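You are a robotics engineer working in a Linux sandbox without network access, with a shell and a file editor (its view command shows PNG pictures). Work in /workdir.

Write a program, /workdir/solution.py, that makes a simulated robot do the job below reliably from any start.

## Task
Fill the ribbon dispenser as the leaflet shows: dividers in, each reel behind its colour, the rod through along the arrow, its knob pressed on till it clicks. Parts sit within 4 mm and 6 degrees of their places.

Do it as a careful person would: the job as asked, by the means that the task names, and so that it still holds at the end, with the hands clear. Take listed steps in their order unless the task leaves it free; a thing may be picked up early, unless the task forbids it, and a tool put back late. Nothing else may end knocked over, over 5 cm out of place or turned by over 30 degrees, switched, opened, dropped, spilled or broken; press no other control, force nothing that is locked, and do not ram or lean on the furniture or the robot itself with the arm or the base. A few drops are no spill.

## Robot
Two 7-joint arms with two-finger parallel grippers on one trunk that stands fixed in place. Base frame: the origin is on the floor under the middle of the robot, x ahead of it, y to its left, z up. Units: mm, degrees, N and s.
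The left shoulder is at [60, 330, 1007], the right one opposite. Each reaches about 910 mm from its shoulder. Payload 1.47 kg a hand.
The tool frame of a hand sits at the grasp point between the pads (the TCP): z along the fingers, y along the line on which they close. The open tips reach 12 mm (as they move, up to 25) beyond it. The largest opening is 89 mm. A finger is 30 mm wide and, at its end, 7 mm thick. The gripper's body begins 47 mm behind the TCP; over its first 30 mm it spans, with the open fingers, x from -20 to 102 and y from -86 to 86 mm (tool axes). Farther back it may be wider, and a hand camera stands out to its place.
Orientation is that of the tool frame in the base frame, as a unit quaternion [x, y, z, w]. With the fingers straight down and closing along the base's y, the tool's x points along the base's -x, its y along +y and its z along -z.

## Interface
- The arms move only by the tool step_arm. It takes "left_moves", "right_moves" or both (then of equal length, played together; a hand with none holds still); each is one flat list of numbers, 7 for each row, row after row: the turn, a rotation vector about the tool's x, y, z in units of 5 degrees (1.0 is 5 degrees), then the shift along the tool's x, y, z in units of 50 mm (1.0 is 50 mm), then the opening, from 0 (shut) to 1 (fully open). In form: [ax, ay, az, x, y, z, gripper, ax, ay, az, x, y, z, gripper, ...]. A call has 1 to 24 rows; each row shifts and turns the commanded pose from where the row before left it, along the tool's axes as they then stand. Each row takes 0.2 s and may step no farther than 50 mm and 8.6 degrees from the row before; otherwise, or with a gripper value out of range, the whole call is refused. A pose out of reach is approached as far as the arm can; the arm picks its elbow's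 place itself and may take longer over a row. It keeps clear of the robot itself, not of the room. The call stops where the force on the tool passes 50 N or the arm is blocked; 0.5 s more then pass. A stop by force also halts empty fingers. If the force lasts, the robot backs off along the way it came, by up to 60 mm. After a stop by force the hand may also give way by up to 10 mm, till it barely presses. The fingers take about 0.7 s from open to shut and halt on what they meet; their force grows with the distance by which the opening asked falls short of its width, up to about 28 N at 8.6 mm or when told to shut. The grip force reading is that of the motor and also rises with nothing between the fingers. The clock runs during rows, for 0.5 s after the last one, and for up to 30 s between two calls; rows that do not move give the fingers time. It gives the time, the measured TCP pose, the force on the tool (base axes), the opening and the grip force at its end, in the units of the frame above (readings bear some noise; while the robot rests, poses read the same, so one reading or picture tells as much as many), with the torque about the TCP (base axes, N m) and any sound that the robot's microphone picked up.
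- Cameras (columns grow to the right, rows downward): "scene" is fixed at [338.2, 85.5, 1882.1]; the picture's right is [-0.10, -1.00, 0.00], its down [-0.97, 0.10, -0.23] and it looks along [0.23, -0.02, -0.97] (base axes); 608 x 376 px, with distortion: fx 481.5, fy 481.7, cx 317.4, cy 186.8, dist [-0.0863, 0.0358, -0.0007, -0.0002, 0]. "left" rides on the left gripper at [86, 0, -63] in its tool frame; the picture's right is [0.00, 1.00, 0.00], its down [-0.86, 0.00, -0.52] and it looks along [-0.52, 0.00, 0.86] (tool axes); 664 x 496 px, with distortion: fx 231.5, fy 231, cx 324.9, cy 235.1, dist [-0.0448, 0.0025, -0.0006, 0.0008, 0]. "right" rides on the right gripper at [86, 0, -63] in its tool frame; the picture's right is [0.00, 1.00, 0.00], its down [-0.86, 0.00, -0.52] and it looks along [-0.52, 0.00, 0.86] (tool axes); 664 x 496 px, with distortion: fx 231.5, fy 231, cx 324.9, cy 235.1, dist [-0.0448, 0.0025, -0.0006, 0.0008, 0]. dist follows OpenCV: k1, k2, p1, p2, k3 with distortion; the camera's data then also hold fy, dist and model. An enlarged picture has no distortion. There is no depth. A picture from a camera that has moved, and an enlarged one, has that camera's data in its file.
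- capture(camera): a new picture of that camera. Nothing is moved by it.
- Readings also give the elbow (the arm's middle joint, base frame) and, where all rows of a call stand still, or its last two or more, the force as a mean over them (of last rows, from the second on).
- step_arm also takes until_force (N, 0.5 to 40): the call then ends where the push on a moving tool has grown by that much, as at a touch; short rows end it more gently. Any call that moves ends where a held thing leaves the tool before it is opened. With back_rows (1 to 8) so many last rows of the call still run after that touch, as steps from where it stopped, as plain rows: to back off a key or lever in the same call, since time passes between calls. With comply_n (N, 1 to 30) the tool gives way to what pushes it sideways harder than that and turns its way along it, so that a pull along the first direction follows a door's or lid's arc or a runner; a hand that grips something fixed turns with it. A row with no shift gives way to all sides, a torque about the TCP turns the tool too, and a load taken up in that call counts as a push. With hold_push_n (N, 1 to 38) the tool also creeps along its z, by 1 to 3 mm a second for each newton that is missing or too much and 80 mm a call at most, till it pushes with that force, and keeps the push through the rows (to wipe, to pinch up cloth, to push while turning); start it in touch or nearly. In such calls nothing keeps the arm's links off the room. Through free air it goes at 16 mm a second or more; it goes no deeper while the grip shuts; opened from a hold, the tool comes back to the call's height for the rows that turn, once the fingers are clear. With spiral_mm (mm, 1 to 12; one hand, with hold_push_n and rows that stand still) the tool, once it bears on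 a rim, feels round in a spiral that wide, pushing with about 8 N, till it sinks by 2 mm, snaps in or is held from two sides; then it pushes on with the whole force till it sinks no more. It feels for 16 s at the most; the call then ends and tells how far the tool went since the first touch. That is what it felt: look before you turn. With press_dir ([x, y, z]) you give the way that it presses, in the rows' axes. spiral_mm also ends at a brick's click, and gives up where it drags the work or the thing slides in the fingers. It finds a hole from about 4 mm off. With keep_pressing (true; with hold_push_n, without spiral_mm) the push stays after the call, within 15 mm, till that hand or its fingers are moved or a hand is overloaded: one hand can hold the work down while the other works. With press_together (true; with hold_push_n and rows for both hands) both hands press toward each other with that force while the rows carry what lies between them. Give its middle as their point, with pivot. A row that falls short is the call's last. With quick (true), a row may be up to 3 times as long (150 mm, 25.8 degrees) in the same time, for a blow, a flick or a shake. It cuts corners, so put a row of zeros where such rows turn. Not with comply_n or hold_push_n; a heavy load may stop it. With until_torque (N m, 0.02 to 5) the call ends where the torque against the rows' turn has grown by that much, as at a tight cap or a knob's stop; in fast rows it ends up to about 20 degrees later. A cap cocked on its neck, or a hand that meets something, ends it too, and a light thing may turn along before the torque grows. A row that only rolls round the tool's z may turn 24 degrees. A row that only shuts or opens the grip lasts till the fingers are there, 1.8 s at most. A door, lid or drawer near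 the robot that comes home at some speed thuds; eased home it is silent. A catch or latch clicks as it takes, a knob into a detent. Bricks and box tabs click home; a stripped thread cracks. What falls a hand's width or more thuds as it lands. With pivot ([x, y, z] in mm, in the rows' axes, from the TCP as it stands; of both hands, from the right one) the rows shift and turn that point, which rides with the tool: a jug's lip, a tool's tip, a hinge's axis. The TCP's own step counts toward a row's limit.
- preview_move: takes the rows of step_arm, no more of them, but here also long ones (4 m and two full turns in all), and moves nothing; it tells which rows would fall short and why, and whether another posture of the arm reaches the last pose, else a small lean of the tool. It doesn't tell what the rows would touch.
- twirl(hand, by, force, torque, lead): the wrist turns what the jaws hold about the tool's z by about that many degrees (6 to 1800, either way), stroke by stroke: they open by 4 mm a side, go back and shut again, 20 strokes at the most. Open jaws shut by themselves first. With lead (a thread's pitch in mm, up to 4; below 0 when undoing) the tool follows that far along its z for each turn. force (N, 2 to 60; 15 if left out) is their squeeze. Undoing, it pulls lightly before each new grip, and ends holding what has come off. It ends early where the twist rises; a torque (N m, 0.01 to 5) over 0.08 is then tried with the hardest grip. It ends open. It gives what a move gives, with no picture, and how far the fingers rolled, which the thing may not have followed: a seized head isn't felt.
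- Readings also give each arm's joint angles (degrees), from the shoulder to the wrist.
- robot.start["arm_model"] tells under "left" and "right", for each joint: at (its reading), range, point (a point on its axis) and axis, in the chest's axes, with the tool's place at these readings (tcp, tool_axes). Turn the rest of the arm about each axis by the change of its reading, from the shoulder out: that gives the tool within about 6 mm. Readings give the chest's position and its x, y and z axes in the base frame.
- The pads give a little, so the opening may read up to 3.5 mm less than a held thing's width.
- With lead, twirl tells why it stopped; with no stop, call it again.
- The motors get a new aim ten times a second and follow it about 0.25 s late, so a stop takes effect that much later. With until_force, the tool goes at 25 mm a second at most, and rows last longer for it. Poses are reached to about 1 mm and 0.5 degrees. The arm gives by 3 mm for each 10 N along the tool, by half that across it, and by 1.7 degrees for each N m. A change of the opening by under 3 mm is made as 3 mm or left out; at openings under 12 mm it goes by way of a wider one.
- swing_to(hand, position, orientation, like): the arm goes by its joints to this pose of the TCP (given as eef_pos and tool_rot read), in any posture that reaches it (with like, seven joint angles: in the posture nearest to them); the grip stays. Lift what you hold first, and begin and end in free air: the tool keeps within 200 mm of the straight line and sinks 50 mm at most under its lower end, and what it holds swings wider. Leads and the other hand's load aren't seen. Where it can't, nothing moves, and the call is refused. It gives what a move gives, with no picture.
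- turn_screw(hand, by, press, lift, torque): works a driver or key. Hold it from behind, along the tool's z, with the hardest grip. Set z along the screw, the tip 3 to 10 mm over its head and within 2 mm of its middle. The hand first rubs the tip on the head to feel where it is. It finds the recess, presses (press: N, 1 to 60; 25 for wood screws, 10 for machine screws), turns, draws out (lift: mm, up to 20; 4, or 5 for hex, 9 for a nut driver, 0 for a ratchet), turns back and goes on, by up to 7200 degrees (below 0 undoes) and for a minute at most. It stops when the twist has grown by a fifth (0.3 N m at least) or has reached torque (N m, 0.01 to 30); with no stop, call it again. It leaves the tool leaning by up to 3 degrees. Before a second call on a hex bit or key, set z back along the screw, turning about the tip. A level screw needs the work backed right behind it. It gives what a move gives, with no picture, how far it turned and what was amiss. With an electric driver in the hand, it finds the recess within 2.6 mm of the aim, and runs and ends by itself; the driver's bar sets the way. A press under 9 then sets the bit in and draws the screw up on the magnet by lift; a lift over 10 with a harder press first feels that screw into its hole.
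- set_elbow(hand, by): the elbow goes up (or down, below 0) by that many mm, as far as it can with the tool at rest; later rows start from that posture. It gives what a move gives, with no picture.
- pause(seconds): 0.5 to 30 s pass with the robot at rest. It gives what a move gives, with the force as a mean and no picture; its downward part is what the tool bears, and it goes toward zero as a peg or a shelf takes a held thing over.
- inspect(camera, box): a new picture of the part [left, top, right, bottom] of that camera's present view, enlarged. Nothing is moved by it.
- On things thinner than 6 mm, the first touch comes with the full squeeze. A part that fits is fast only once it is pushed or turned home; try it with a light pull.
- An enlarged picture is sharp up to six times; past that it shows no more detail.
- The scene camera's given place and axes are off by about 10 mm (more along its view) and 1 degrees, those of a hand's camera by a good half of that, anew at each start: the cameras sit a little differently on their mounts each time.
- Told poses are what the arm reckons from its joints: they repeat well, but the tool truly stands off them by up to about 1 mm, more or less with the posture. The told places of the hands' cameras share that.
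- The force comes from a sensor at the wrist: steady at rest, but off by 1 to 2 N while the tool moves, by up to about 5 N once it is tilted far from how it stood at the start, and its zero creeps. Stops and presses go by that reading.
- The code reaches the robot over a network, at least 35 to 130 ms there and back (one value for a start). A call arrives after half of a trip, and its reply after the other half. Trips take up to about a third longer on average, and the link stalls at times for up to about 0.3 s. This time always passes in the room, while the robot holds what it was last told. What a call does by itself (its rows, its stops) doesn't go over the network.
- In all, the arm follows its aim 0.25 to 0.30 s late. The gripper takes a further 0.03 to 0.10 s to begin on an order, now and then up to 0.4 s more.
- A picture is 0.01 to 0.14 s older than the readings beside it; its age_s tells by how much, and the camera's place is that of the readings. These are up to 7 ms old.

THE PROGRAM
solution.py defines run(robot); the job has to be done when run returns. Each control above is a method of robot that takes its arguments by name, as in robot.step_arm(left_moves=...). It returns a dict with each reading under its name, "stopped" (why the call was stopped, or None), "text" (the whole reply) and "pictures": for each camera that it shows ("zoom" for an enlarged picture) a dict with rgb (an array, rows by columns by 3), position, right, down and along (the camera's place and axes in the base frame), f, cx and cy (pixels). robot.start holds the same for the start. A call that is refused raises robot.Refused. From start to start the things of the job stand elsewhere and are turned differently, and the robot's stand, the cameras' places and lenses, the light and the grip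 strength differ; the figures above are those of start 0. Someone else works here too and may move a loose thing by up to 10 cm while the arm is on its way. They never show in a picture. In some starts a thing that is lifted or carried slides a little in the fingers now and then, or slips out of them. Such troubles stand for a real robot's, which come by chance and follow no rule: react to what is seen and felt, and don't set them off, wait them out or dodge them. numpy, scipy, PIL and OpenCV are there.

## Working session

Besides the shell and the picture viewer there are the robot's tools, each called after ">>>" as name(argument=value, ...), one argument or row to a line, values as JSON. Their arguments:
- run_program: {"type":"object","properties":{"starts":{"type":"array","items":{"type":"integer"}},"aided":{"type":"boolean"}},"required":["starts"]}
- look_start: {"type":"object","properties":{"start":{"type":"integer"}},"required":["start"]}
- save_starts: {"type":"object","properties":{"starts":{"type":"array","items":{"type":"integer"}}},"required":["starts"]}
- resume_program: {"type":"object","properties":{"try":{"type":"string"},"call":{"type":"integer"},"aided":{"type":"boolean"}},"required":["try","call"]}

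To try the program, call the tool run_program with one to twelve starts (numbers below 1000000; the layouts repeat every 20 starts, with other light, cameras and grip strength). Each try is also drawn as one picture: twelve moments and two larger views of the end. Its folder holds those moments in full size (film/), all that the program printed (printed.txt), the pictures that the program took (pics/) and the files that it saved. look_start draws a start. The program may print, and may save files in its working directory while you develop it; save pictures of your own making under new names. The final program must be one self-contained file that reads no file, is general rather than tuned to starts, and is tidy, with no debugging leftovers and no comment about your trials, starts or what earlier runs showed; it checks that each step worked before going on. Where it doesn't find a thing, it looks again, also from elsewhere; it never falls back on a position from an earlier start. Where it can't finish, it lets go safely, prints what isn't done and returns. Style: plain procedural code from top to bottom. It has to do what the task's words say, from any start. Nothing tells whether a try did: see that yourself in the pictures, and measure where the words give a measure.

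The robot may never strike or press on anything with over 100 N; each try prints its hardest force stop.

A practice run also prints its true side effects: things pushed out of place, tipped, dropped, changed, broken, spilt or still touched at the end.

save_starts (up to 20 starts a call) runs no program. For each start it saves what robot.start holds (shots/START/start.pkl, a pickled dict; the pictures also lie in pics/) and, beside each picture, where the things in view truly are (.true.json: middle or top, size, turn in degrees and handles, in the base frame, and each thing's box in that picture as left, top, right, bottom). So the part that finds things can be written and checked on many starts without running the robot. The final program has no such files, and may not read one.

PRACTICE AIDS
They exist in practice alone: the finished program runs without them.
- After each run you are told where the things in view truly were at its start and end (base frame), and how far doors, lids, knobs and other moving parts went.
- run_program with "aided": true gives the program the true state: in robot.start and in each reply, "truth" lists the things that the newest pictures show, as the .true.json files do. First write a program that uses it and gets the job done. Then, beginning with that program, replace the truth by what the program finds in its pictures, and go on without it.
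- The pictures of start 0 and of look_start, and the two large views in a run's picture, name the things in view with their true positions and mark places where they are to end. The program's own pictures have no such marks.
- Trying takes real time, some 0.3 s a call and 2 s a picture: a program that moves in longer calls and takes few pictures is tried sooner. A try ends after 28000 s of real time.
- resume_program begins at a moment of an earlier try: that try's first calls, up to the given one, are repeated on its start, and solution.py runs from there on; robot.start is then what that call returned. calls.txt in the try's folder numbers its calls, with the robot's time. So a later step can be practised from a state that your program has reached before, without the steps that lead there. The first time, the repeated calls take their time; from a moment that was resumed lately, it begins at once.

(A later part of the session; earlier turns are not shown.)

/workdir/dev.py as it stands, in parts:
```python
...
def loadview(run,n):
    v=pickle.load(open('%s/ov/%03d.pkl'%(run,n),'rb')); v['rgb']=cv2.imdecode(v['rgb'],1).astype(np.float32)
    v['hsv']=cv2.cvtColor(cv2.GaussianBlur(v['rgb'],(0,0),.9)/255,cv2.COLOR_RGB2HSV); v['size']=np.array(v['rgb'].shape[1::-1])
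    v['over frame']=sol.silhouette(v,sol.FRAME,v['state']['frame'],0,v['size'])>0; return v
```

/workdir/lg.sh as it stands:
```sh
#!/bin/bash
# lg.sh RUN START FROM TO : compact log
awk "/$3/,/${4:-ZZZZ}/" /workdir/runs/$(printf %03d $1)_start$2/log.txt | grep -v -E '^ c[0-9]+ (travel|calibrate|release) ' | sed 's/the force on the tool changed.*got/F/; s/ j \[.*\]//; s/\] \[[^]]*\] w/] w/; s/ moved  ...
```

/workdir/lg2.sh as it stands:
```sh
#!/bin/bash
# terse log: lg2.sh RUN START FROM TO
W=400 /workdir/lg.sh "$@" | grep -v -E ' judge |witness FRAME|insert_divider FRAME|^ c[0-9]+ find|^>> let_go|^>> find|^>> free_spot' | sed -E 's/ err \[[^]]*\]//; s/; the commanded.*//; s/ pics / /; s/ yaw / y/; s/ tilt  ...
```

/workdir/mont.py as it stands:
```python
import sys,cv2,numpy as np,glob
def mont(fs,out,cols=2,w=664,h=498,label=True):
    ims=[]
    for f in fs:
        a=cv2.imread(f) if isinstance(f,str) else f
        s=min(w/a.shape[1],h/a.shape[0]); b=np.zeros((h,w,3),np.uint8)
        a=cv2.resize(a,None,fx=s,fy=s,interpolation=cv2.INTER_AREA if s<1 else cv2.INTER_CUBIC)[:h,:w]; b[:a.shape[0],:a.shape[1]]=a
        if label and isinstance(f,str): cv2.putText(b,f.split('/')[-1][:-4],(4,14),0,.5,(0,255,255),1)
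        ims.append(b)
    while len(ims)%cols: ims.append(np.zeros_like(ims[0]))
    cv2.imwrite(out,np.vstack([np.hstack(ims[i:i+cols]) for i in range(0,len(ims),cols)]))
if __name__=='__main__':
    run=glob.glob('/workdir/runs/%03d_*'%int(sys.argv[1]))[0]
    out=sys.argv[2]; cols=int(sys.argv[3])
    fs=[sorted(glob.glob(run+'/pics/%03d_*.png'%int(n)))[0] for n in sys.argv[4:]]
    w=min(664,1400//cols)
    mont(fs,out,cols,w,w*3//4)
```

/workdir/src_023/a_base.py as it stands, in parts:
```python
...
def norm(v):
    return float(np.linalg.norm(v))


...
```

>>> run_program(
  starts=[100,101,102,103,104,105,106,107,108,109,110,111],
  aided=true,
)

```text
start 100: the program ran to its end; ended at 1008 s after 558 calls; force stops 0; side effects: none; picture: runs/023_start100/film.png
truly, at the start (base frame, mm): dispenser frame middle [581.0, -10.0, 768.0], turned 153.0 degrees; ribbon divider middle [687.0, 426.0, 768.0], turned -90.0 degrees; ribbon divider middle [687.0, 378.0, 768.0], turned -90.0 degrees; ribbon divider middle [687.0, 330.0, 768.0], turned -90.0 degrees; ribbon divider middle [687.0, 282.0, 768.0], turned -90.0 degrees; ribbon divider middle [687.0, 234.0, 768.0], turned -90.0 degrees; blue satin reel middle [670.0, -260.0, 771.0], turned -180.0 degrees; yellow satin reel middle [560.0, -335.0, 771.0], turned -180.0 degrees; red satin reel middle [560.0, -185.0, 771.0], turned 180.0 degrees; green satin reel middle [670.0, -185.0, 771.0], turned 180.0 degrees; purple satin reel middle [670.0, -335.0, 771.0], turned -180.0 degrees; orange satin reel middle [560.0, -260.0, 771.0], turned 180.0 degrees; ribbon rod middle [594.0, 330.0, 763.0], turned 0.0 degrees; rod end knob middle [535.0, 290.0, 762.0], turned -82.0 degrees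; white reel tray middle [630.0, -260.0, 746.0], turned -90.0 degrees
truly, at the end (base frame, mm): dispenser frame middle [539.0, 40.0, 768.0], turned -90.0 degrees; ribbon divider middle [538.0, 117.0, 773.0], turned -89.0 degrees; ribbon divider middle [538.0, 79.0, 773.0], turned -90.0 degrees; ribbon divider middle [538.0, 41.0, 773.0], turned -89.0 degrees; ribbon divider middle [538.0, -35.0, 773.0], turned -90.0 degrees; ribbon divider middle [538.0, 3.0, 773.0], turned -90.0 degrees; blue satin reel middle [538.0, 135.0, 776.0], turned 0.0 degrees; yellow satin reel middle [538.0, 98.0, 776.0], turned 0.0 degrees; red satin reel middle [538.0, 59.0, 776.0], turned 0.0 degrees; green satin reel middle [539.0, 22.0, 776.0], turned 0.0 degrees; purple satin reel middle [538.0, -16.0, 776.0], turned 0.0 degrees; orange satin reel middle [538.0, -55.0, 776.0], turned 0.0 degrees; ribbon rod middle [538.0, 44.0, 775.0], turned 0.0 degrees; rod end knob middle [539.0, -89.0, 775.0], turned -180.0 degrees; pink parts tray middle [635.0, 330.0, 752.0], turned -90.0 degrees; white reel tray middle [630.0, -260.0, 746.0], turned -90.0 degrees
The dispenser is filled.

start 101: the program ran to its end; ended at 929 s after 516 calls; force stops 0; side effects: none; picture: runs/023_start101/film.png
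truly, at the start (base frame, mm): dispenser frame middle [464.0, 3.0, 768.0], turned -168.0 degrees; ribbon divider middle [537.0, 326.0, 768.0], turned -90.0 degrees; ribbon divider middle [537.0, 278.0, 768.0], turned -90.0 degrees; ribbon divider middle [537.0, 230.0, 768.0], turned -90.0 degrees; ribbon divider middle [537.0, 182.0, 768.0], turned -90.0 degrees; ribbon divider middle [537.0, 134.0, 768.0], turned -90.0 degrees; blue satin reel middle [507.0, -342.0, 771.0], turned 178.0 degrees; yellow satin reel middle [394.0, -413.0, 771.0], turned 178.0 degrees; red satin reel middle [399.0, -263.0, 771.0], turned 178.0 degrees; green satin reel middle [509.0, -267.0, 771.0], turned 178.0 degrees; purple satin reel middle [504.0, -417.0, 771.0], turned 178.0 degrees; orange satin reel middle [397.0, -338.0, 771.0], turned 178.0 degrees; ribbon rod middle [444.0, 230.0, 763.0], turned 0.0 degrees; rod end knob middle [385.0, 190.0, 762.0], turned -82.0 degrees; pink parts tray middle [485.0, 230.0, 752.0], turned -90.0 degrees; white reel tray middle [467.0, -341.0, 746.0], turned -92.0 degrees
truly, at the end (base frame, mm): dispenser frame middle [496.0, -53.0, 768.0], turned -90.0 degrees; ribbon divider middle [495.0, 24.0, 773.0], turned -89.0 degrees; ribbon divider middle [496.0, -15.0, 773.0], turned -89.0 degrees; ribbon divider middle [497.0, -128.0, 773.0], turned -90.0 degrees; ribbon divider middle [496.0, -90.0, 773.0], turned -89.0 degrees; ribbon divider middle [496.0, -52.0, 773.0], turned -90.0 degrees; blue satin reel middle [493.0, 42.0, 776.0], turned 0.0 degrees; yellow satin reel middle [494.0, 4.0, 776.0], turned 0.0 degrees; red satin reel middle [495.0, -33.0, 776.0], turned 1.0 degrees; green satin reel middle [496.0, -72.0, 776.0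], turned 0.0 degrees; purple satin reel middle [496.0, -110.0, 776.0], turned 1.0 degrees; orange satin reel middle [496.0, -148.0, 776.0], turned 1.0 degrees; ribbon rod middle [495.0, -50.0, 775.0], turned 0.0 degrees; rod end knob middle [496.0, -183.0, 775.0], turned -180.0 degrees; white reel tray middle [466.0, -341.0, 746.0], turned -92.0 degrees; pink parts tray middle [485.0, 230.0, 752.0], turned -90.0 degrees
The dispenser is filled.

start 102: the program ran to its end; ended at 971 s after 521 calls; force stops 0; side effects: none; picture: runs/023_start102/film.png
truly, at the start (base frame, mm): dispenser frame middle [521.0, 53.0, 768.0], turned -1.0 degrees; ribbon divider middle [587.0, 426.0, 768.0], turned -90.0 degrees; ribbon divider middle [587.0, 378.0, 768.0], turned -90.0 degrees; ribbon divider middle [587.0, 330.0, 768.0], turned -90.0 degrees; ribbon divider middle [587.0, 282.0, 768.0], turned -90.0 degrees; ribbon divider middle [587.0, 234.0, 768.0], turned -90.0 degrees; blue satin reel middle [557.0, -259.0, 771.0], turned -180.0 degrees; yellow satin reel middle [447.0, -335.0, 771.0], turned -180.0 degrees; red satin reel middle [447.0, -185.0, 771.0], turned -180.0 degrees; green satin reel middle [557.0, -184.0, 771.0], turned -180.0 degrees; purple satin reel middle [557.0, -334.0, 771.0], turned -180.0 degrees; orange satin reel middle [447.0, -260.0, 771.0], turned -180.0 degrees; ribbon rod middle [494.0, 330.0, 763.0], turned 0.0 degrees; rod end knob middle [435.0, 290.0, 762.0], turned -82.0 degrees; white reel tray middle [517.0, -260.0, 746.0], turned -90.0 degrees; pink parts tray middle [535.0, 330.0, 752.0], turned -90.0 degrees
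truly, at the end (base frame, mm): dispenser frame middle [543.0, 44.0, 768.0], turned -90.0 degrees; ribbon divider middle [543.0, 83.0, 773.0], turned -90.0 degrees; ribbon divider middle [544.0, 44.0, 773.0], turned -90.0 degrees; ribbon divider middle [543.0, 121.0, 773.0], turned -90.0 degrees; ribbon divider middle [544.0, 7.0, 773.0], turned -90.0 degrees; ribbon divider middle [543.0, -33.0, 773.0], turned -90.0 degrees; blue satin reel middle [543.0, 139.0, 776.0], turned -180.0 degrees; yellow satin reel middle [543.0, 101.0, 776.0], turned 180.0 degrees; red satin reel middle [543.0, 63.0, 776.0], turned -180.0 degrees; green satin reel middle [543.0, 25.0, 776.0], turned -180.0 degrees; purple satin reel middle [543.0, -13.0, 776.0], turned -180.0 degrees; orange satin reel middle [543.0, -51.0, 776.0], turned -180.0 degrees; ribbon rod middle [542.0, 47.0, 775.0], turned 0.0 degrees; rod end knob middle [543.0, -86.0, 775.0], turned 180.0 degrees; pink parts tray middle [535.0, 330.0, 752.0], turned -90.0 degrees; white reel tray middle [518.0, -259.0, 746.0], turned -90.0 degrees
The dispenser is filled.

start 103: the program ran to its end; ended at 1006 s after 571 calls; force stops 0; side effects: none; picture: runs/023_start103/film.png
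truly, at the start (base frame, mm): dispenser frame middle [538.0, -88.0, 768.0], turned 14.0 degrees; ribbon divider middle [637.0, 276.0, 768.0], turned -90.0 degrees; ribbon divider middle [637.0, 228.0, 768.0], turned -90.0 degrees; ribbon divider middle [637.0, 180.0, 768.0], turned -90.0 degrees; ribbon divider middle [637.0, 132.0, 768.0], turned -90.0 degrees; ribbon divider middle [637.0, 84.0, 768.0], turned -90.0 degrees; blue satin reel middle [620.0, -410.0, 771.0], turned -180.0 degrees; yellow satin reel middle [510.0, -485.0, 771.0], turned -180.0 degrees; red satin reel middle [510.0, -335.0, 771.0], turned -180.0 degrees; green satin reel middle [620.0, -335.0, 771.0], turned -180.0 degrees; purple satin reel middle [620.0, -485.0, 771.0], turned -180.0 degrees; orange satin reel middle [510.0, -410.0, 771.0], turned -180.0 degrees; ribbon rod middle [544.0, 180.0, 763.0], turned 0.0 degrees; rod end knob middle [485.0, 140.0, 762.0], turned -82.0 degrees; white reel tray middle [580.0, -410.0, 746.0], turned -90.0 degrees; pink parts tray middle [585.0, 180.0, 752.0], turned -90.0 degrees
truly, at the end (base frame, mm): dispenser frame middle [489.0, -114.0, 768.0], turned -91.0 degrees; ribbon divider middle [491.0, -38.0, 773.0], turned -90.0 degrees; ribbon divider middle [490.0, -76.0, 773.0], turned -90.0 degrees; ribbon divider middle [490.0, -114.0, 773.0], turned -91.0 degrees; ribbon divider middle [488.0, -190.0, 773.0], turned -91.0 degrees; ribbon divider middle [489.0, -152.0, 773.0], turned -91.0 degrees; blue satin reel middle [489.0, -21.0, 776.0], turned -1.0 degrees; yellow satin reel middle [490.0, -58.0, 776.0], turned -1.0 degrees; red satin reel middle [489.0, -96.0, 776.0], turned -1.0 degrees; green satin reel middle [488.0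, -133.0, 776.0], turned -1.0 degrees; purple satin reel middle [489.0, -171.0, 776.0], turned -1.0 degrees; orange satin reel middle [487.0, -210.0, 776.0], turned -1.0 degrees; ribbon rod middle [489.0, -111.0, 775.0], turned -1.0 degrees; rod end knob middle [488.0, -244.0, 775.0], turned 0.0 degrees; white reel tray middle [580.0, -410.0, 746.0], turned -90.0 degrees; pink parts tray middle [585.0, 179.0, 752.0], turned -90.0 degrees
The dispenser is filled.

start 104: the simulator could not run this start; take another

start 105: the simulator could not run this start; take another

start 106: the simulator could not run this start; take another

start 107: the program ran to its end; ended at 994 s after 573 calls; force stops 0; side effects: none; picture: runs/023_start107/film.png
truly, at the start (base frame, mm): dispenser frame middle [638.0, -136.0, 768.0], turned -31.0 degrees; ribbon divider middle [737.0, 276.0, 768.0], turned -90.0 degrees; ribbon divider middle [737.0, 228.0, 768.0], turned -90.0 degrees; ribbon divider middle [737.0, 180.0, 768.0], turned -90.0 degrees; ribbon divider middle [737.0, 132.0, 768.0], turned -90.0 degrees; ribbon divider middle [737.0, 84.0, 768.0], turned -90.0 degrees; blue satin reel middle [732.0, -396.0, 771.0], turned -179.0 degrees; yellow satin reel middle [624.0, -473.0, 771.0], turned -179.0 degrees; red satin reel middle [620.0, -323.0, 771.0], turned -179.0 degrees; green satin reel middle [730.0, -321.0, 771.0], turned -179.0 degrees; purple satin reel middle [734.0, -471.0, 771.0], turned -179.0 degrees; orange satin reel middle [622.0, -398.0, 771.0], turned -179.0 degrees; ribbon rod middle [644.0, 180.0, 763.0], turned 0.0 degrees; rod end knob middle [585.0, 140.0, 762.0], turned -82.0 degrees; pink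 parts tray middle [685.0, 180.0, 752.0], turned -90.0 degrees
truly, at the end (base frame, mm): dispenser frame middle [588.0, -88.0, 768.0], turned -90.0 degrees; ribbon divider middle [589.0, -50.0, 773.0], turned -90.0 degrees; ribbon divider middle [588.0, -12.0, 773.0], turned -90.0 degrees; ribbon divider middle [588.0, -88.0, 773.0], turned -90.0 degrees; ribbon divider middle [588.0, -164.0, 773.0], turned -90.0 degrees; ribbon divider middle [588.0, -126.0, 773.0], turned -90.0 degrees; blue satin reel middle [589.0, 7.0, 776.0], turned 0.0 degrees; yellow satin reel middle [588.0, -31.0, 776.0], turned 0.0 degrees; red satin reel middle [588.0, -69.0, 776.0], turned 0.0 degrees; green satin reel middle [588.0, -107.0, 776.0], turned 0.0 degrees; purple satin reel middle [588.0, -145.0, 776.0], turned 0.0 degrees; orange satin reel middle [588.0, -183.0, 776.0], turned 0.0 degrees; ribbon rod middle [588.0, -85.0, 775.0], turned 0.0 degrees; rod end knob middle [587.0, -218.0, 775.0], turned 179.0 degrees; white reel tray middle [692.0, -397.0, 746.0], turned -89.0 degrees; pink parts tray middle [685.0, 180.0, 752.0], turned -90.0 degrees
The dispenser is filled.

start 108: the simulator could not run this start; take another

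start 109: the program ran to its end; ended at 964 s after 521 calls; force stops 0; side effects: none; picture: runs/023_start109/film.png
truly, at the start (base frame, mm): dispenser frame middle [488.0, -119.0, 768.0], turned -76.0 degrees; ribbon divider middle [539.0, 276.0, 768.0], turned -91.0 degrees; ribbon divider middle [538.0, 228.0, 768.0], turned -91.0 degrees; ribbon divider middle [537.0, 180.0, 768.0], turned -91.0 degrees; ribbon divider middle [536.0, 132.0, 768.0], turned -91.0 degrees; ribbon divider middle [535.0, 84.0, 768.0], turned -91.0 degrees; blue satin reel middle [508.0, -399.0, 771.0], turned -178.0 degrees; yellow satin reel middle [400.0, -477.0, 771.0], turned -178.0 degrees; red satin reel middle [396.0, -327.0, 771.0], turned -178.0 degrees; green satin reel middle [506.0, -324.0, 771.0], turned -178.0 degrees; purple satin reel middle [510.0, -474.0, 771.0], turned -178.0 degrees; orange satin reel middle [398.0, -402.0, 771.0], turned -178.0 degrees; ribbon rod middle [444.0, 181.0, 763.0], turned -1.0 degrees; rod end knob middle [384.0, 143.0, 762.0], turned -83.0 degrees; white reel tray middle [468.0, -400.0, 746.0], turned -88.0 degrees; pink parts tray middle [485.0, 181.0, 752.0], turned -91.0 degrees
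truly, at the end (base frame, mm): dispenser frame middle [498.0, -101.0, 768.0], turned -89.0 degrees; ribbon divider middle [496.0, -25.0, 773.0], turned -89.0 degrees; ribbon divider middle [497.0, -62.0, 773.0], turned -89.0 degrees; ribbon divider middle [497.0, -100.0, 773.0], turned -89.0 degrees; ribbon divider middle [499.0, -177.0, 773.0], turned -89.0 degrees; ribbon divider middle [497.0, -138.0, 773.0], turned -89.0 degrees; blue satin reel middle [497.0, -6.0, 776.0], turned -180.0 degrees; yellow satin reel middle [496.0, -44.0, 776.0], turned -179.0 degrees; red satin reel middle [497.0, -81.0, 776.0], turned 1.0 degrees; green satin reel middle [497.0, -119.0, 776.0], turned 1.0 degrees; purple satin reel middle [498.0, -157.0, 776.0], turned 0.0 degrees; orange satin reel middle [497.0, -195.0, 776.0], turned 1.0 degrees; ribbon rod middle [497.0, -98.0, 775.0], turned 1.0 degrees; rod end knob middle [498.0, -231.0, 775.0], turned 1.0 degrees; white reel tray middle [468.0, -400.0, 746.0], turned -88.0 degrees; pink parts tray middle [485.0, 181.0, 752.0], turned -91.0 degrees
The dispenser is filled.

start 110: the program ran to its end; ended at 3602 s after 1905 calls; force stops 0; side effects: none; picture: runs/023_start110/film.png
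truly, at the start (base frame, mm): dispenser frame middle [467.0, 32.0, 768.0], turned 102.0 degrees; ribbon divider middle [585.0, 430.0, 768.0], turned -91.0 degrees; ribbon divider middle [584.0, 382.0, 768.0], turned -91.0 degrees; ribbon divider middle [583.0, 334.0, 768.0], turned -91.0 degrees; ribbon divider middle [582.0, 286.0, 768.0], turned -91.0 degrees; ribbon divider middle [582.0, 238.0, 768.0], turned -91.0 degrees; blue satin reel middle [589.0, -254.0, 771.0], turned 180.0 degrees; yellow satin reel middle [479.0, -329.0, 771.0], turned 180.0 degrees; red satin reel middle [479.0, -179.0, 771.0], turned 180.0 degrees; green satin reel middle [589.0, -179.0, 771.0], turned 180.0 degrees; purple satin reel middle [589.0, -329.0, 771.0], turned 180.0 degrees; orange satin reel middle [479.0, -254.0, 771.0], turned 180.0 degrees; ribbon rod middle [490.0, 335.0, 763.0], turned -1.0 degrees; rod end knob middle [430.0, 296.0, 762.0], turned -83.0 degrees; white reel tray middle [549.0, -254.0, 746.0], turned -90.0 degrees; pink parts tray middle [531.0, 335.0, 752.0], turned -91.0 degrees
truly, at the end (base frame, mm): dispenser frame middle [543.0, 45.0, 775.0], turned -88.0 degrees; ribbon divider middle [437.0, -5.0, 763.0], turned -88.0 degrees; ribbon divider middle [542.0, 82.0, 782.0], turned -88.0 degrees; ribbon divider middle [544.0, 6.0, 778.0], turned -88.0 degrees; ribbon divider middle [543.0, 44.0, 780.0], turned -88.0 degrees; ribbon divider middle [546.0, -32.0, 776.0], turned -88.0 degrees; blue satin reel middle [589.0, -255.0, 771.0], turned -180.0 degrees; yellow satin reel middle [479.0, -330.0, 771.0], turned 0.0 degrees; red satin reel middle [479.0, -180.0, 771.0], turned 180.0 degrees; green satin reel middle [589.0, -180.0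, 771.0], turned 180.0 degrees; purple satin reel middle [589.0, -330.0, 771.0], turned -180.0 degrees; orange satin reel middle [479.0, -255.0, 771.0], turned 178.0 degrees; ribbon rod middle [535.0, 299.0, 760.0], turned -20.0 degrees; rod end knob middle [459.0, 257.0, 762.0], turned -89.0 degrees; white reel tray middle [549.0, -255.0, 746.0], turned -90.0 degrees; pink parts tray middle [562.0, 289.0, 752.0], turned -94.0 degrees
Trouble: the divider 1 slipped out.
Trouble: the divider 1 slipped out.
Trouble: the two cameras see the frame at different places.
Trouble: the fingers met something beside the divider 2.
Trouble: the fingers met something beside the divider 2.
Trouble: the fingers did not shut on the divider 2.
Trouble: the fingers did not shut on the divider 2.
Trouble: the fingers did not shut on the divider 2.
Trouble: the frame is not where it was.
Trouble: the frame is not where it was.
Trouble: the two cameras see the frame at different places.
Trouble: the divider 3 does not go into its slot.
Trouble: the two cameras see the frame at different places.
Trouble: the divider 4 does not go into its slot.
Trouble: the two cameras see the frame at different places.
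Trouble: the fingers did not shut on the divider 4.
Trouble: the divider 5 is not to be found.
Trouble: the divider 5 is not to be found.
Trouble: the divider 5 is not to be found.
Trouble: the divider 5 is not to be found.
Trouble: the fingers met something beside the divider 5.
Trouble: the divider 5 is not to be found.
Trouble: the frame is not where it was.
Trouble: the frame is not where it was.
Trouble: the divider 3 does not go into its slot.
Trouble: the divider 3 does not go into its slot.
Trouble: the divider 5 does not go into its slot.
Stopped: the divider 5 does not go into its place. Not done: divider 5, blue reel, yellow reel, red reel, green reel, purple reel, orange reel, rod, knob.

start 111: the program ran to its end; ended at 943 s after 528 calls; force stops 0; side effects: none; picture: runs/023_start111/film.png
truly, at the start (base frame, mm): dispenser frame middle [509.0, -53.0, 768.0], turned 50.0 degrees; ribbon divider middle [637.0, 326.0, 768.0], turned -90.0 degrees; ribbon divider middle [637.0, 278.0, 768.0], turned -90.0 degrees; ribbon divider middle [637.0, 230.0, 768.0], turned -90.0 degrees; ribbon divider middle [637.0, 182.0, 768.0], turned -90.0 degrees; ribbon divider middle [637.0, 134.0, 768.0], turned -90.0 degrees; blue satin reel middle [634.0, -337.0, 771.0], turned 180.0 degrees; yellow satin reel middle [524.0, -412.0, 771.0], turned 180.0 degrees; red satin reel middle [525.0, -262.0, 771.0], turned 180.0 degrees; green satin reel middle [635.0, -262.0, 771.0], turned 180.0 degrees; purple satin reel middle [634.0, -412.0, 771.0], turned 180.0 degrees; orange satin reel middle [524.0, -337.0, 771.0], turned 180.0 degrees; ribbon rod middle [544.0, 230.0, 763.0], turned 0.0 degrees; rod end knob middle [485.0,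 190.0, 762.0], turned -82.0 degrees; white reel tray middle [594.0, -337.0, 746.0], turned -90.0 degrees
truly, at the end (base frame, mm): dispenser frame middle [592.0, -43.0, 768.0], turned -90.0 degrees; ribbon divider middle [592.0, -4.0, 773.0], turned -89.0 degrees; ribbon divider middle [592.0, 34.0, 773.0], turned -90.0 degrees; ribbon divider middle [593.0, -42.0, 773.0], turned -89.0 degrees; ribbon divider middle [593.0, -119.0, 773.0], turned -90.0 degrees; ribbon divider middle [592.0, -81.0, 773.0], turned -89.0 degrees; blue satin reel middle [593.0, 53.0, 776.0], turned -180.0 degrees; yellow satin reel middle [593.0, 14.0, 776.0], turned -180.0 degrees; red satin reel middle [592.0, -24.0, 776.0], turned -179.0 degrees; green satin reel middle [592.0, -62.0, 776.0], turned 0.0 degrees; purple satin reel middle [593.0, -100.0, 776.0], turned 0.0 degrees; orange satin reel middle [593.0, -138.0, 776.0], turned 0.0 degrees; ribbon rod middle [592.0, -40.0, 775.0], turned 0.0 degrees; rod end knob middle [593.0, -173.0, 775.0], turned 1.0 degrees; white reel tray middle [594.0, -337.0, 746.0], turned -90.0 degrees; pink parts tray middle [584.0, 230.0, 752.0], turned -90.0 degrees
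The dispenser is filled.
```

```bash
cd /workdir; ls runs | grep ^023; for s in 104 105 106 108; do ls runs/023_start$s 2>/dev/null | tr '\n' ' '; tail -2 runs/023_start$s/log.txt 2>/dev/null | cut -c1-200; done; free -m | head -2; W=150 ./lg2.sh 23 110 '>> insert_divider divider 1' | grep -v "carry l.*w [34]\|insert_divider l" | head -75
```

```text
023_start100
023_start101
023_start102
023_start103
023_start104
023_start105
023_start106
023_start107
023_start108
023_start109
023_start110
023_start111
log.txt ov pics printed.txt solution.py >> find yellow reel
 c286 travel r: [ 508.4 -119.6 1018.1] h0 err [-0.6  0.4 -0.7] [ 0.   -0.06 -0.  ] w 88.7 F [-0.5, 0.1, -0.2] j [ 20  -6   7 120  -8  54  31] 
log.txt ov pics printed.txt solution.py  c359 carry r: [ 493.9 -175.2  847.3] h90 err [-0.74 -0.15 -1.15] [-0.36 -0.01 -0.02] w 51.1 F [0.1, -0.1, -1.4] j [ 11   8   8 129  -2  43 -68] 
   TRUE 360 purple satin reel [494.0, -177.0, 834.0] -108.0 89 was [ 504. -476.  771.]
log.txt ov pics printed.txt solution.py >> find yellow reel
 c274 travel r: [ 509.6 -226.3 1020.9] h-0 err [ 0.6  -0.3   0.59] [ 0.04  0.18 -0.34] w 88.8 F [0.2, -0.5, 0.1] j [ 13 -14   2 127  -4  53  17] 
log.txt ov pics printed.txt solution.py  c393 travel r: [ 538.7 -199.2  914.6] h90 err [ 0.    0.11 -0.91] [-0.03  0.    0.  ] w 88.3 F [0.7, 1.1, -0.6] j [  -5   10    4  121   50   62 -121] 
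   TRUE 394 orange satin reel [539.0, -161.0, 776.0] -179.0 90 was [ 539. -160.  809.]
               total        used        free      shared  buff/cache   available
Mem:            3984         391        3556          13         309        3593
>> insert_divider divider 1
 fit14 recognise DIV [81] q1.10 [580.5 285.1 771.1|0.1 0 89] vs [-1.5 -0.9 0.1] y-91 t0
 fit15 recognise DIV [81, 83] q0.99 [581.3 285.1 771|0.7 -0 89.2] vs [-0.7 -0.9 -0. ] y-91 t0
<< find [581.3 285.1 771|0.7 -0 89.2]
>> take left divider 1
 fit16 review DIV [86] q0.61 [581.6 285.2 771|-0.6 0.1 -91.1] vs [-0.4 -0.8 0. ] y-91 t0
 c87 take l: [575.3 284.9 827.9] h-1 w 27.7 F [-0.4, -0.4, 0.4] 
 c88 take l: [576.3 285.6 788.2] h-1 w 27.7 F [-0.2, -0.2, 0.4] 
 c89 take l: [576.4 285.5 788.3] h-1 w 4.2 F [-0.1, -0.4, 0.6] 
 ! call 91 stopped in row 16 (left hand): the held thing left the tool
 c91 carry l: [549.6 60.6 854.8] h-0 w 0 F [0, -0.4, 0.5] STOP
 c92 carry l: [549.4 60.6 854.9] h-0 w 0 F [0.1, -0.2, 0.4] 
PRINT Trouble: the divider 1 slipped out.
>> check left
 TRUE 99 dispenser frame [537, -4, 768] -90 0 was [542. 31. 768.]
 TRUE 99 divider [589, 376, 768] -94 6 was [584. 382. 768.]
 TRUE 99 divider [585, 328, 768] -94 5 was [583. 334. 768.]
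 TRUE 99 divider [582, 280, 768] -94 4 was [582. 286. 768.]
 TRUE 99 divider [547, 153, 752] -94 78 was [582. 238. 768.]
 TRUE 99 divider [575, 186, 768] -94 0 was [547. 153. 752.]
 TRUE 99 rod [490, 288, 763] -4 90 was [490. 335. 763.]
 TRUE 99 rod end knob [428, 253, 762] -89 89 was [430. 296. 762.]
 TRUE 99 pink parts tray [530, 285, 752] -94 0 was [531. 335. 752.]
 fit17 locate_frame FRAME [99] q0.52 [536 27.4 775.5|0.1 0.1 -89.9] vs [-1. 31.4 -0.5] y-90 t0
<< check 0 0.01/0.4
>> insert_divider divider 1
 fit18 recognise DIV [103] q0.59 [546.8 151.3 740.1|69.5 90 -15] vs [ -0.5 1.3 -11.9] y-94 t78
 fit19 recognise DIV [103, 105] q0.79 [545.6 149.2 750.2|-117.7 89.7 155.5] vs [-1.6 -0.8 -1.8] y-94 t78
<< find [545.6 149.2 750.2|-117.7 89.7 155.5]
<< free_spot [420 60 742.6|-117.7 89.7 125.5]
>> take left divider 1
 fit20 review DIV [108] q0.52 [546.2 148.2 752.1|-105.8 89.7 164.4] vs [-0.8 -1.8 0.1] y-94 t78
 c109 take l: [552.4 167.5 808.6] h57 w 80.9 F [0.1, -0.5, 0.2] 
 c110 take l: [553.4 167.7 768.2] h57 w 81.3 F [0.2, -0.9, 0.4] 
 c111 take l: [555.8 166.3 777.7] h57 w 32.7 F [-4.8, 0.2, 14.7] STOP
 ! call 112 stopped in row 3 (left hand): the held thing left the tool
 c112 carry l: [553.1 167.3 802.8] h57 w 0 F [-0.2, -0.2, -0.2] STOP
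 c113 carry l: [553.2 167.2 802.8] h57 w 0 F [-0.3, -0.3, 0.1] 
PRINT Trouble: the divider 1 slipped out.
>> check left
 TRUE 121 divider [590, 384, 768] -95 0 was [584. 382. 768.]
 TRUE 121 divider [526, 171, 751] -108 78 was [547. 153. 752.]
 TRUE 121 divider [586, 192, 768] -95 5 was [575. 186. 768.]
 TRUE 121 rod [491, 295, 763] -5 90 was [490. 288. 763.]
 TRUE 121 rod end knob [428, 261, 762] -87 90 was [428. 253. 762.]
 TRUE 121 pink parts tray [531, 292, 752] -95 0 was [530. 285. 752.]
 fit21 locate_frame FRAME [121] q0.53 [535.9 27.4 775.5|0.1 0.1 -89.9] vs [-1.1 31.4 -0.5] y-90 t0
<< check 0 0.02/0.1
>> insert_divider divider 1
 fit22 recognise DIV [125] q0.40 [519.7 177.1 782.6|76 -49.9 -141.7] vs [-5. 3.5 31.2] y-108 t78
 fit23 recognise DIV [126] q1.09 [580.9 287.1 770.6|-0 -0 84.9] vs [-1.1 -0.9 -0.4] y-95 t0
 fit24 recognise DIV [126, 128] q1.09 [581 287.1 770.6|0 -0.1 84.9] vs [-1. -0.9 -0.4] y-95 t0
<< find [581 287.1 770.6|0 -0.1 84.9]
>> take left divider 1
 fit25 review DIV [131] q0.59 [581.6 287 771.5|-0.1 0 -95] vs [-0.4 -1. 0.5] y-95 t0
 c132 take l: [575.2 287.9 828. ] h-5 w 28.1 F [0, -0.5, 0.4] 
 c133 take l: [575.4 287.6 788.7] h-5 w 28.1 F [-0.2, -0.1, 0.4] 
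 c134 take l: [575.4 287.7 788.8] h-5 w 4.2 F [-0.1, -0.5, 0.3] 
 TRUE 141 divider [537, -48, 799] -90 0 was [547. 153. 752.]
 fit26 locate_frame FRAME [141] q0.52 [536.2 24.4 776|0 0.1 -89.8] vs [-0.8 28.4 -0. ] y-90 t0
 fit28 locate_frame FRAME [143] q0.51 [537.2 3.7 775.9|0 0.1 -89.7] vs [ 0.2 7.7 -0.1] y-90 t0
PRINT Trouble: the two cameras see the frame at different places.
<< free_spot [420 -52 766.4|0 0 -89.8]
>> put_down left
 c150 put_down l: [414.1 -52. 804.2] h0 w 4.2 F [-0.2, -0.4, 0.1] 
 ! call 151 stopped in row 8 (left hand): F []
 c151 put_down l: [413.1 -51.5 783.7] h0 w 4.2 F [-0.3, -0.2, 0.4] STOP
>> check left
 TRUE 160 divider [420, -51, 763] -90 0 was [537. -48. 799.]
>> move_frame
 c166 move_frame r: [537.7 -4.4 818.2] h-90 w 88.9 F [-0.2, 0.2, 0] 
 c167 move_frame r: [537.5 -4.8 769.2] h-90 w 88.9 F [-0.1, 0.2, 0.4] 
 c168 move_frame r: [537.5 -4.8 769.3] h-90 w 74.1 F [0.1, 0.5, 0.1] 
 c169 move_frame r: [541.9 32.8 789.3] h-90 w 74.1 F [-1, -1, 3.4] STOP
 ! call 170 stopped in row 2 (right hand): F []
```

```bash
cd /workdir; grep -A9 "^ c88 " runs/023_start110/log.txt | cut -c1-210; sed -n '88,93p' runs/023_start110/calls.txt; grep -n "TRUE.*\(tray\|frame\)" runs/023_start110/log.txt | head -8 | cut -c1-120; python - <<'E'
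from mont import mont
import glob,cv2
from dev import loadview
import numpy as np
f=[]
for n in(77,80,99,102):
    try: v=loadview('/workdir/runs/023_start110',n)
    except Exception as e: print(n,'none'); continue
    cv2.imwrite('/workdir/my/v%d.jpg'%n,np.uint8(v['rgb'][...,::-1])); f.append('/workdir/my/v%d.jpg'%n)
mont(f,'/workdir/my/a.jpg',4,480,360)
E
```

```text
 c88 take l: [576.3 285.6 788.2] h-1 err [0.65 0.32 0.32] [ 0.13  0.06 -0.04] w 27.7 F [-0.2, -0.2, 0.4] j [  5  19   0 131  -4  16   7] 
 c89 take l: [576.4 285.5 788.3] h-1  w 4.2 F [-0.1, -0.4, 0.6] j [  5  19   0 131  -4  16   7] 
 c90 carry l: [576.2 285.9 853.8] h-1 err [ 0.01  0.43 -0.21] [ 0.03  0.01 -0.01] w 4.2 F [-0.1, -0.4, 0.2] j [  5  10   0 130  -3  26   6] 
   ! call 91 stopped in row 16 (left hand): the held thing left the tool; the commanded pose is now the measured one []
 c91 carry l: [549.6  60.6 854.8] h-0 err [ 13.8  105.77   1.13] [ 0.17  0.5  -0.38] w 0.0 F [0.0, -0.4, 0.5] j [ 26  18   4 118 -16  33  43] STOP
 c92 carry l: [549.4  60.6 854.9] h-0  w 0.0 F [0.1, -0.2, 0.4] j [ 26  18   4 118 -16  33  43] 
>> let_go
PRINT Trouble: the divider 1 slipped out.
 c93 release l: [549.4  60.5 854.9] h-0  w 12.2 F [0.2, -0.2, 0.6] j [ 26  18   4 118 -16  33  43] 
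 c94 release l: [549.4  60.8 924.6] h-0 err [ 0.06  0.23 -0.15] [ 0.    0.03 -0.13] w 12.2 F [-0.1, -0.4, 0.4] j [ 26  11   6 114 -13  43  39] 
88 133.4 s step_arm
89 135.1 s step_arm
90 137.3 s step_arm
91 141.0 s step_arm
92 142.3 s step_arm
93 143.7 s step_arm
4:   TRUE 5 dispenser frame [467.0, 32.0, 768.0] 102.0 0 new
18:   TRUE 5 pink parts tray [531.0, 335.0, 752.0] -91.0 0 new
19:   TRUE 5 white reel tray [549.0, -254.0, 746.0] -90.0 0 new
79:   TRUE 73 dispenser frame [542.0, 31.0, 768.0] -89.0 0 was [467.  32. 768.]
110:   TRUE 99 dispenser frame [537.0, -4.0, 768.0] -90.0 0 was [542.  31. 768.]
118:   TRUE 99 pink parts tray [530.0, 285.0, 752.0] -94.0 0 was [531. 335. 752.]
152:   TRUE 121 pink parts tray [531.0, 292.0, 752.0] -95.0 0 was [530. 285. 752.]
214:   TRUE 178 dispenser frame [541.0, 23.0, 775.0] -89.0 3 was [537.  -4. 768.]
```

View /workdir/my/a.jpg

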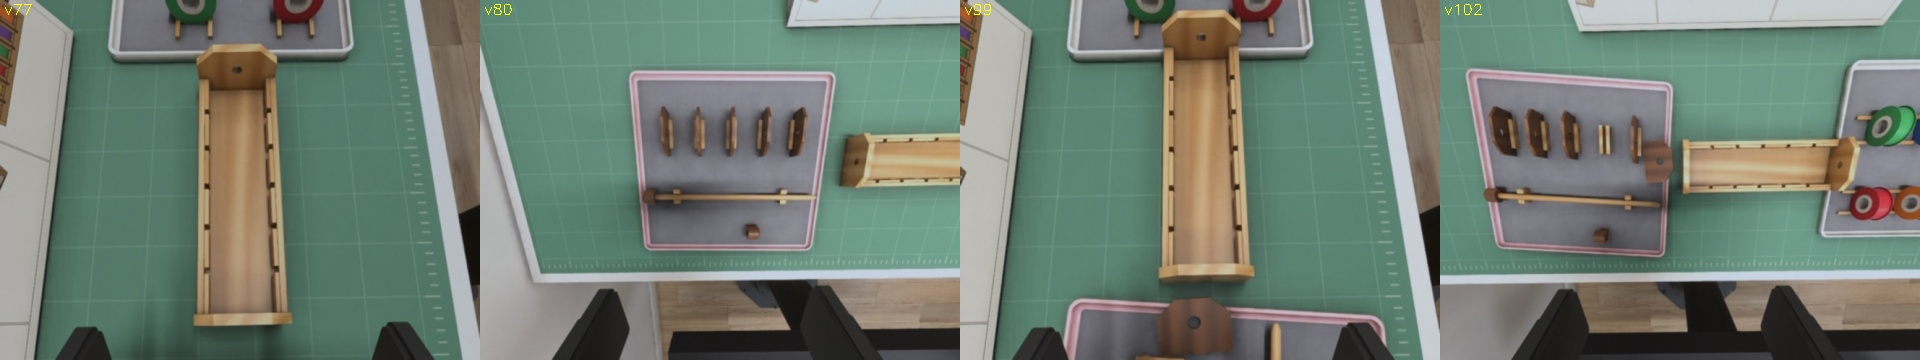

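```bash
cd /workdir; python - <<'E'
import glob,re,numpy as np
G=[];B=[]
for f in sorted(glob.glob('runs/01[678]_*/log.txt')+glob.glob('runs/02*/log.txt')):
    if '021_start5/' in f: continue
    ctx=''
    for l in open(f):
        if l.startswith('>> '): ctx=l.split()[1] if l.split()[1] not in('find','take','free_spot','put_down','let_go','face_hole','nudge') else ctx
        m=re.search(r'(locate_frame|watch_frame) FRAME pics \[(\d+)\] q(\S+) .*vs truth \[(.*?)\] yaw \S+ tilt (\S+)',l)
        if m:
            e=np.linalg.norm(np.array(m.group(4).split(),float)); (G if e<3.5 else B).append((float(m.group(3)),round(e),ctx,m.group(1)[0],f[5:-8],m.group(2),m.group(5)))
for c in set(g[2:4] for g in G):
    q=[g[0] for g in G if g[2:4]==c]; print(c,len(q),np.percentile(q,[0,1,5,50]).round(2))
print(sorted(G)[:12]); print(len(B),sorted(B)[-25:])
E
```

```text
('insert_divider', 'l') 534 [0.62 0.67 0.86 0.95]
('start_rod', 'w') 197 [0.87 0.87 0.9  0.94]
('move_frame', 'l') 100 [0.66 0.8  0.84 0.98]
('press_knob', 'l') 23 [0.88 0.88 0.9  0.94]
('start_rod', 'l') 140 [0.77 0.8  0.87 0.97]
('read_label', 'l') 148 [0.65 0.67 0.71 0.96]
('check', 'l') 661 [0.78 0.83 0.87 0.98]
[(0.62, 3, 'insert_divider', 'l', '023_start110', '479', '3'), (0.62, 3, 'insert_divider', 'l', '023_start110', '751', '3'), (0.64, 3, 'insert_divider', 'l', '023_start110', '1869', '3'), (0.65, 1, 'read_label', 'l', '020_start14', '64', '0'), (0.65, 3, 'insert_divider', 'l', '023_start110', '892', '3'), (0.66, 2, 'move_frame', 'l', '023_start110', '321', '3'), (0.66, 3, 'insert_divider', 'l', '023_start110', '1880', '3'), (0.66, 3, 'insert_divider', 'l', '023_start110', '528', '3'), (0.67, 1, 'read_label', 'l', '018_start14', '67', '0'), (0.68, 1, 'read_label', 'l', '016_start15', '67', '0'), (0.69, 1,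 'insert_divider', 'l', '020_start14', '159', '0'), (0.7, 1, 'read_label', 'l', '017_start19', '75', '0')]
91 [(0.73, 8, 'move_frame', 'l', '023_start110', '332', '3'), (0.74, 4, 'check', 'l', '023_start110', '826', '3'), (0.74, 4, 'insert_divider', 'l', '023_start110', '1878', '3'), (0.74, 5, 'check', 'l', '023_start110', '1833', '3'), (0.74, 6, 'move_frame', 'l', '023_start110', '1583', '3'), (0.74, 7, 'check', 'l', '016_start6', '666', '4'), (0.74, 7, 'check', 'l', '016_start6', '711', '4'), (0.74, 7, 'check', 'l', '016_start6', '738', '4'), (0.74, 7, 'check', 'l', '016_start6', '759', '4'), (0.74, 7, 'check', 'l', '016_start6', '823', '4'), (0.74, 7, 'check', 'l', '023_start110', '290', '3'), (0.74, 7, 'move_frame', 'l', '016_start6', '575', '4'), (0.75, 5, 'insert_divider', 'l', '023_start110', '1867', '3'), (0.76, 5, 'check', 'l', '023_start110', '774', '3'), (0.76, 7, 'check', 'l', '016_start6', '688', '4'), (0.77, 4, 'check', 'l', '023_start110', '695', '3'), (0.77, 4, 'check', 'l', '023_start110', '846', '3'), (0.77, 5, 'check', 'l', '023_start110', '540', '3'), (0.8, 5, 'check', 'l', '023_start110', '1011', '3'), (0.8, 5, 'check', 'l', '023_start110', '1124', '3'), (0.8, 5, 'check', 'l', '023_start110', '1237', '3'), (0.8, 5, 'check', 'l', '023_start110', '1353', '3'), (0.81, 4, 'check', 'l', '023_start110', '1497', '3'), (0.83, 4, 'check', 'l', '023_start110', '1393', '3'), (0.83, 5, 'check', 'l', '023_start110', '904', '3')]
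```

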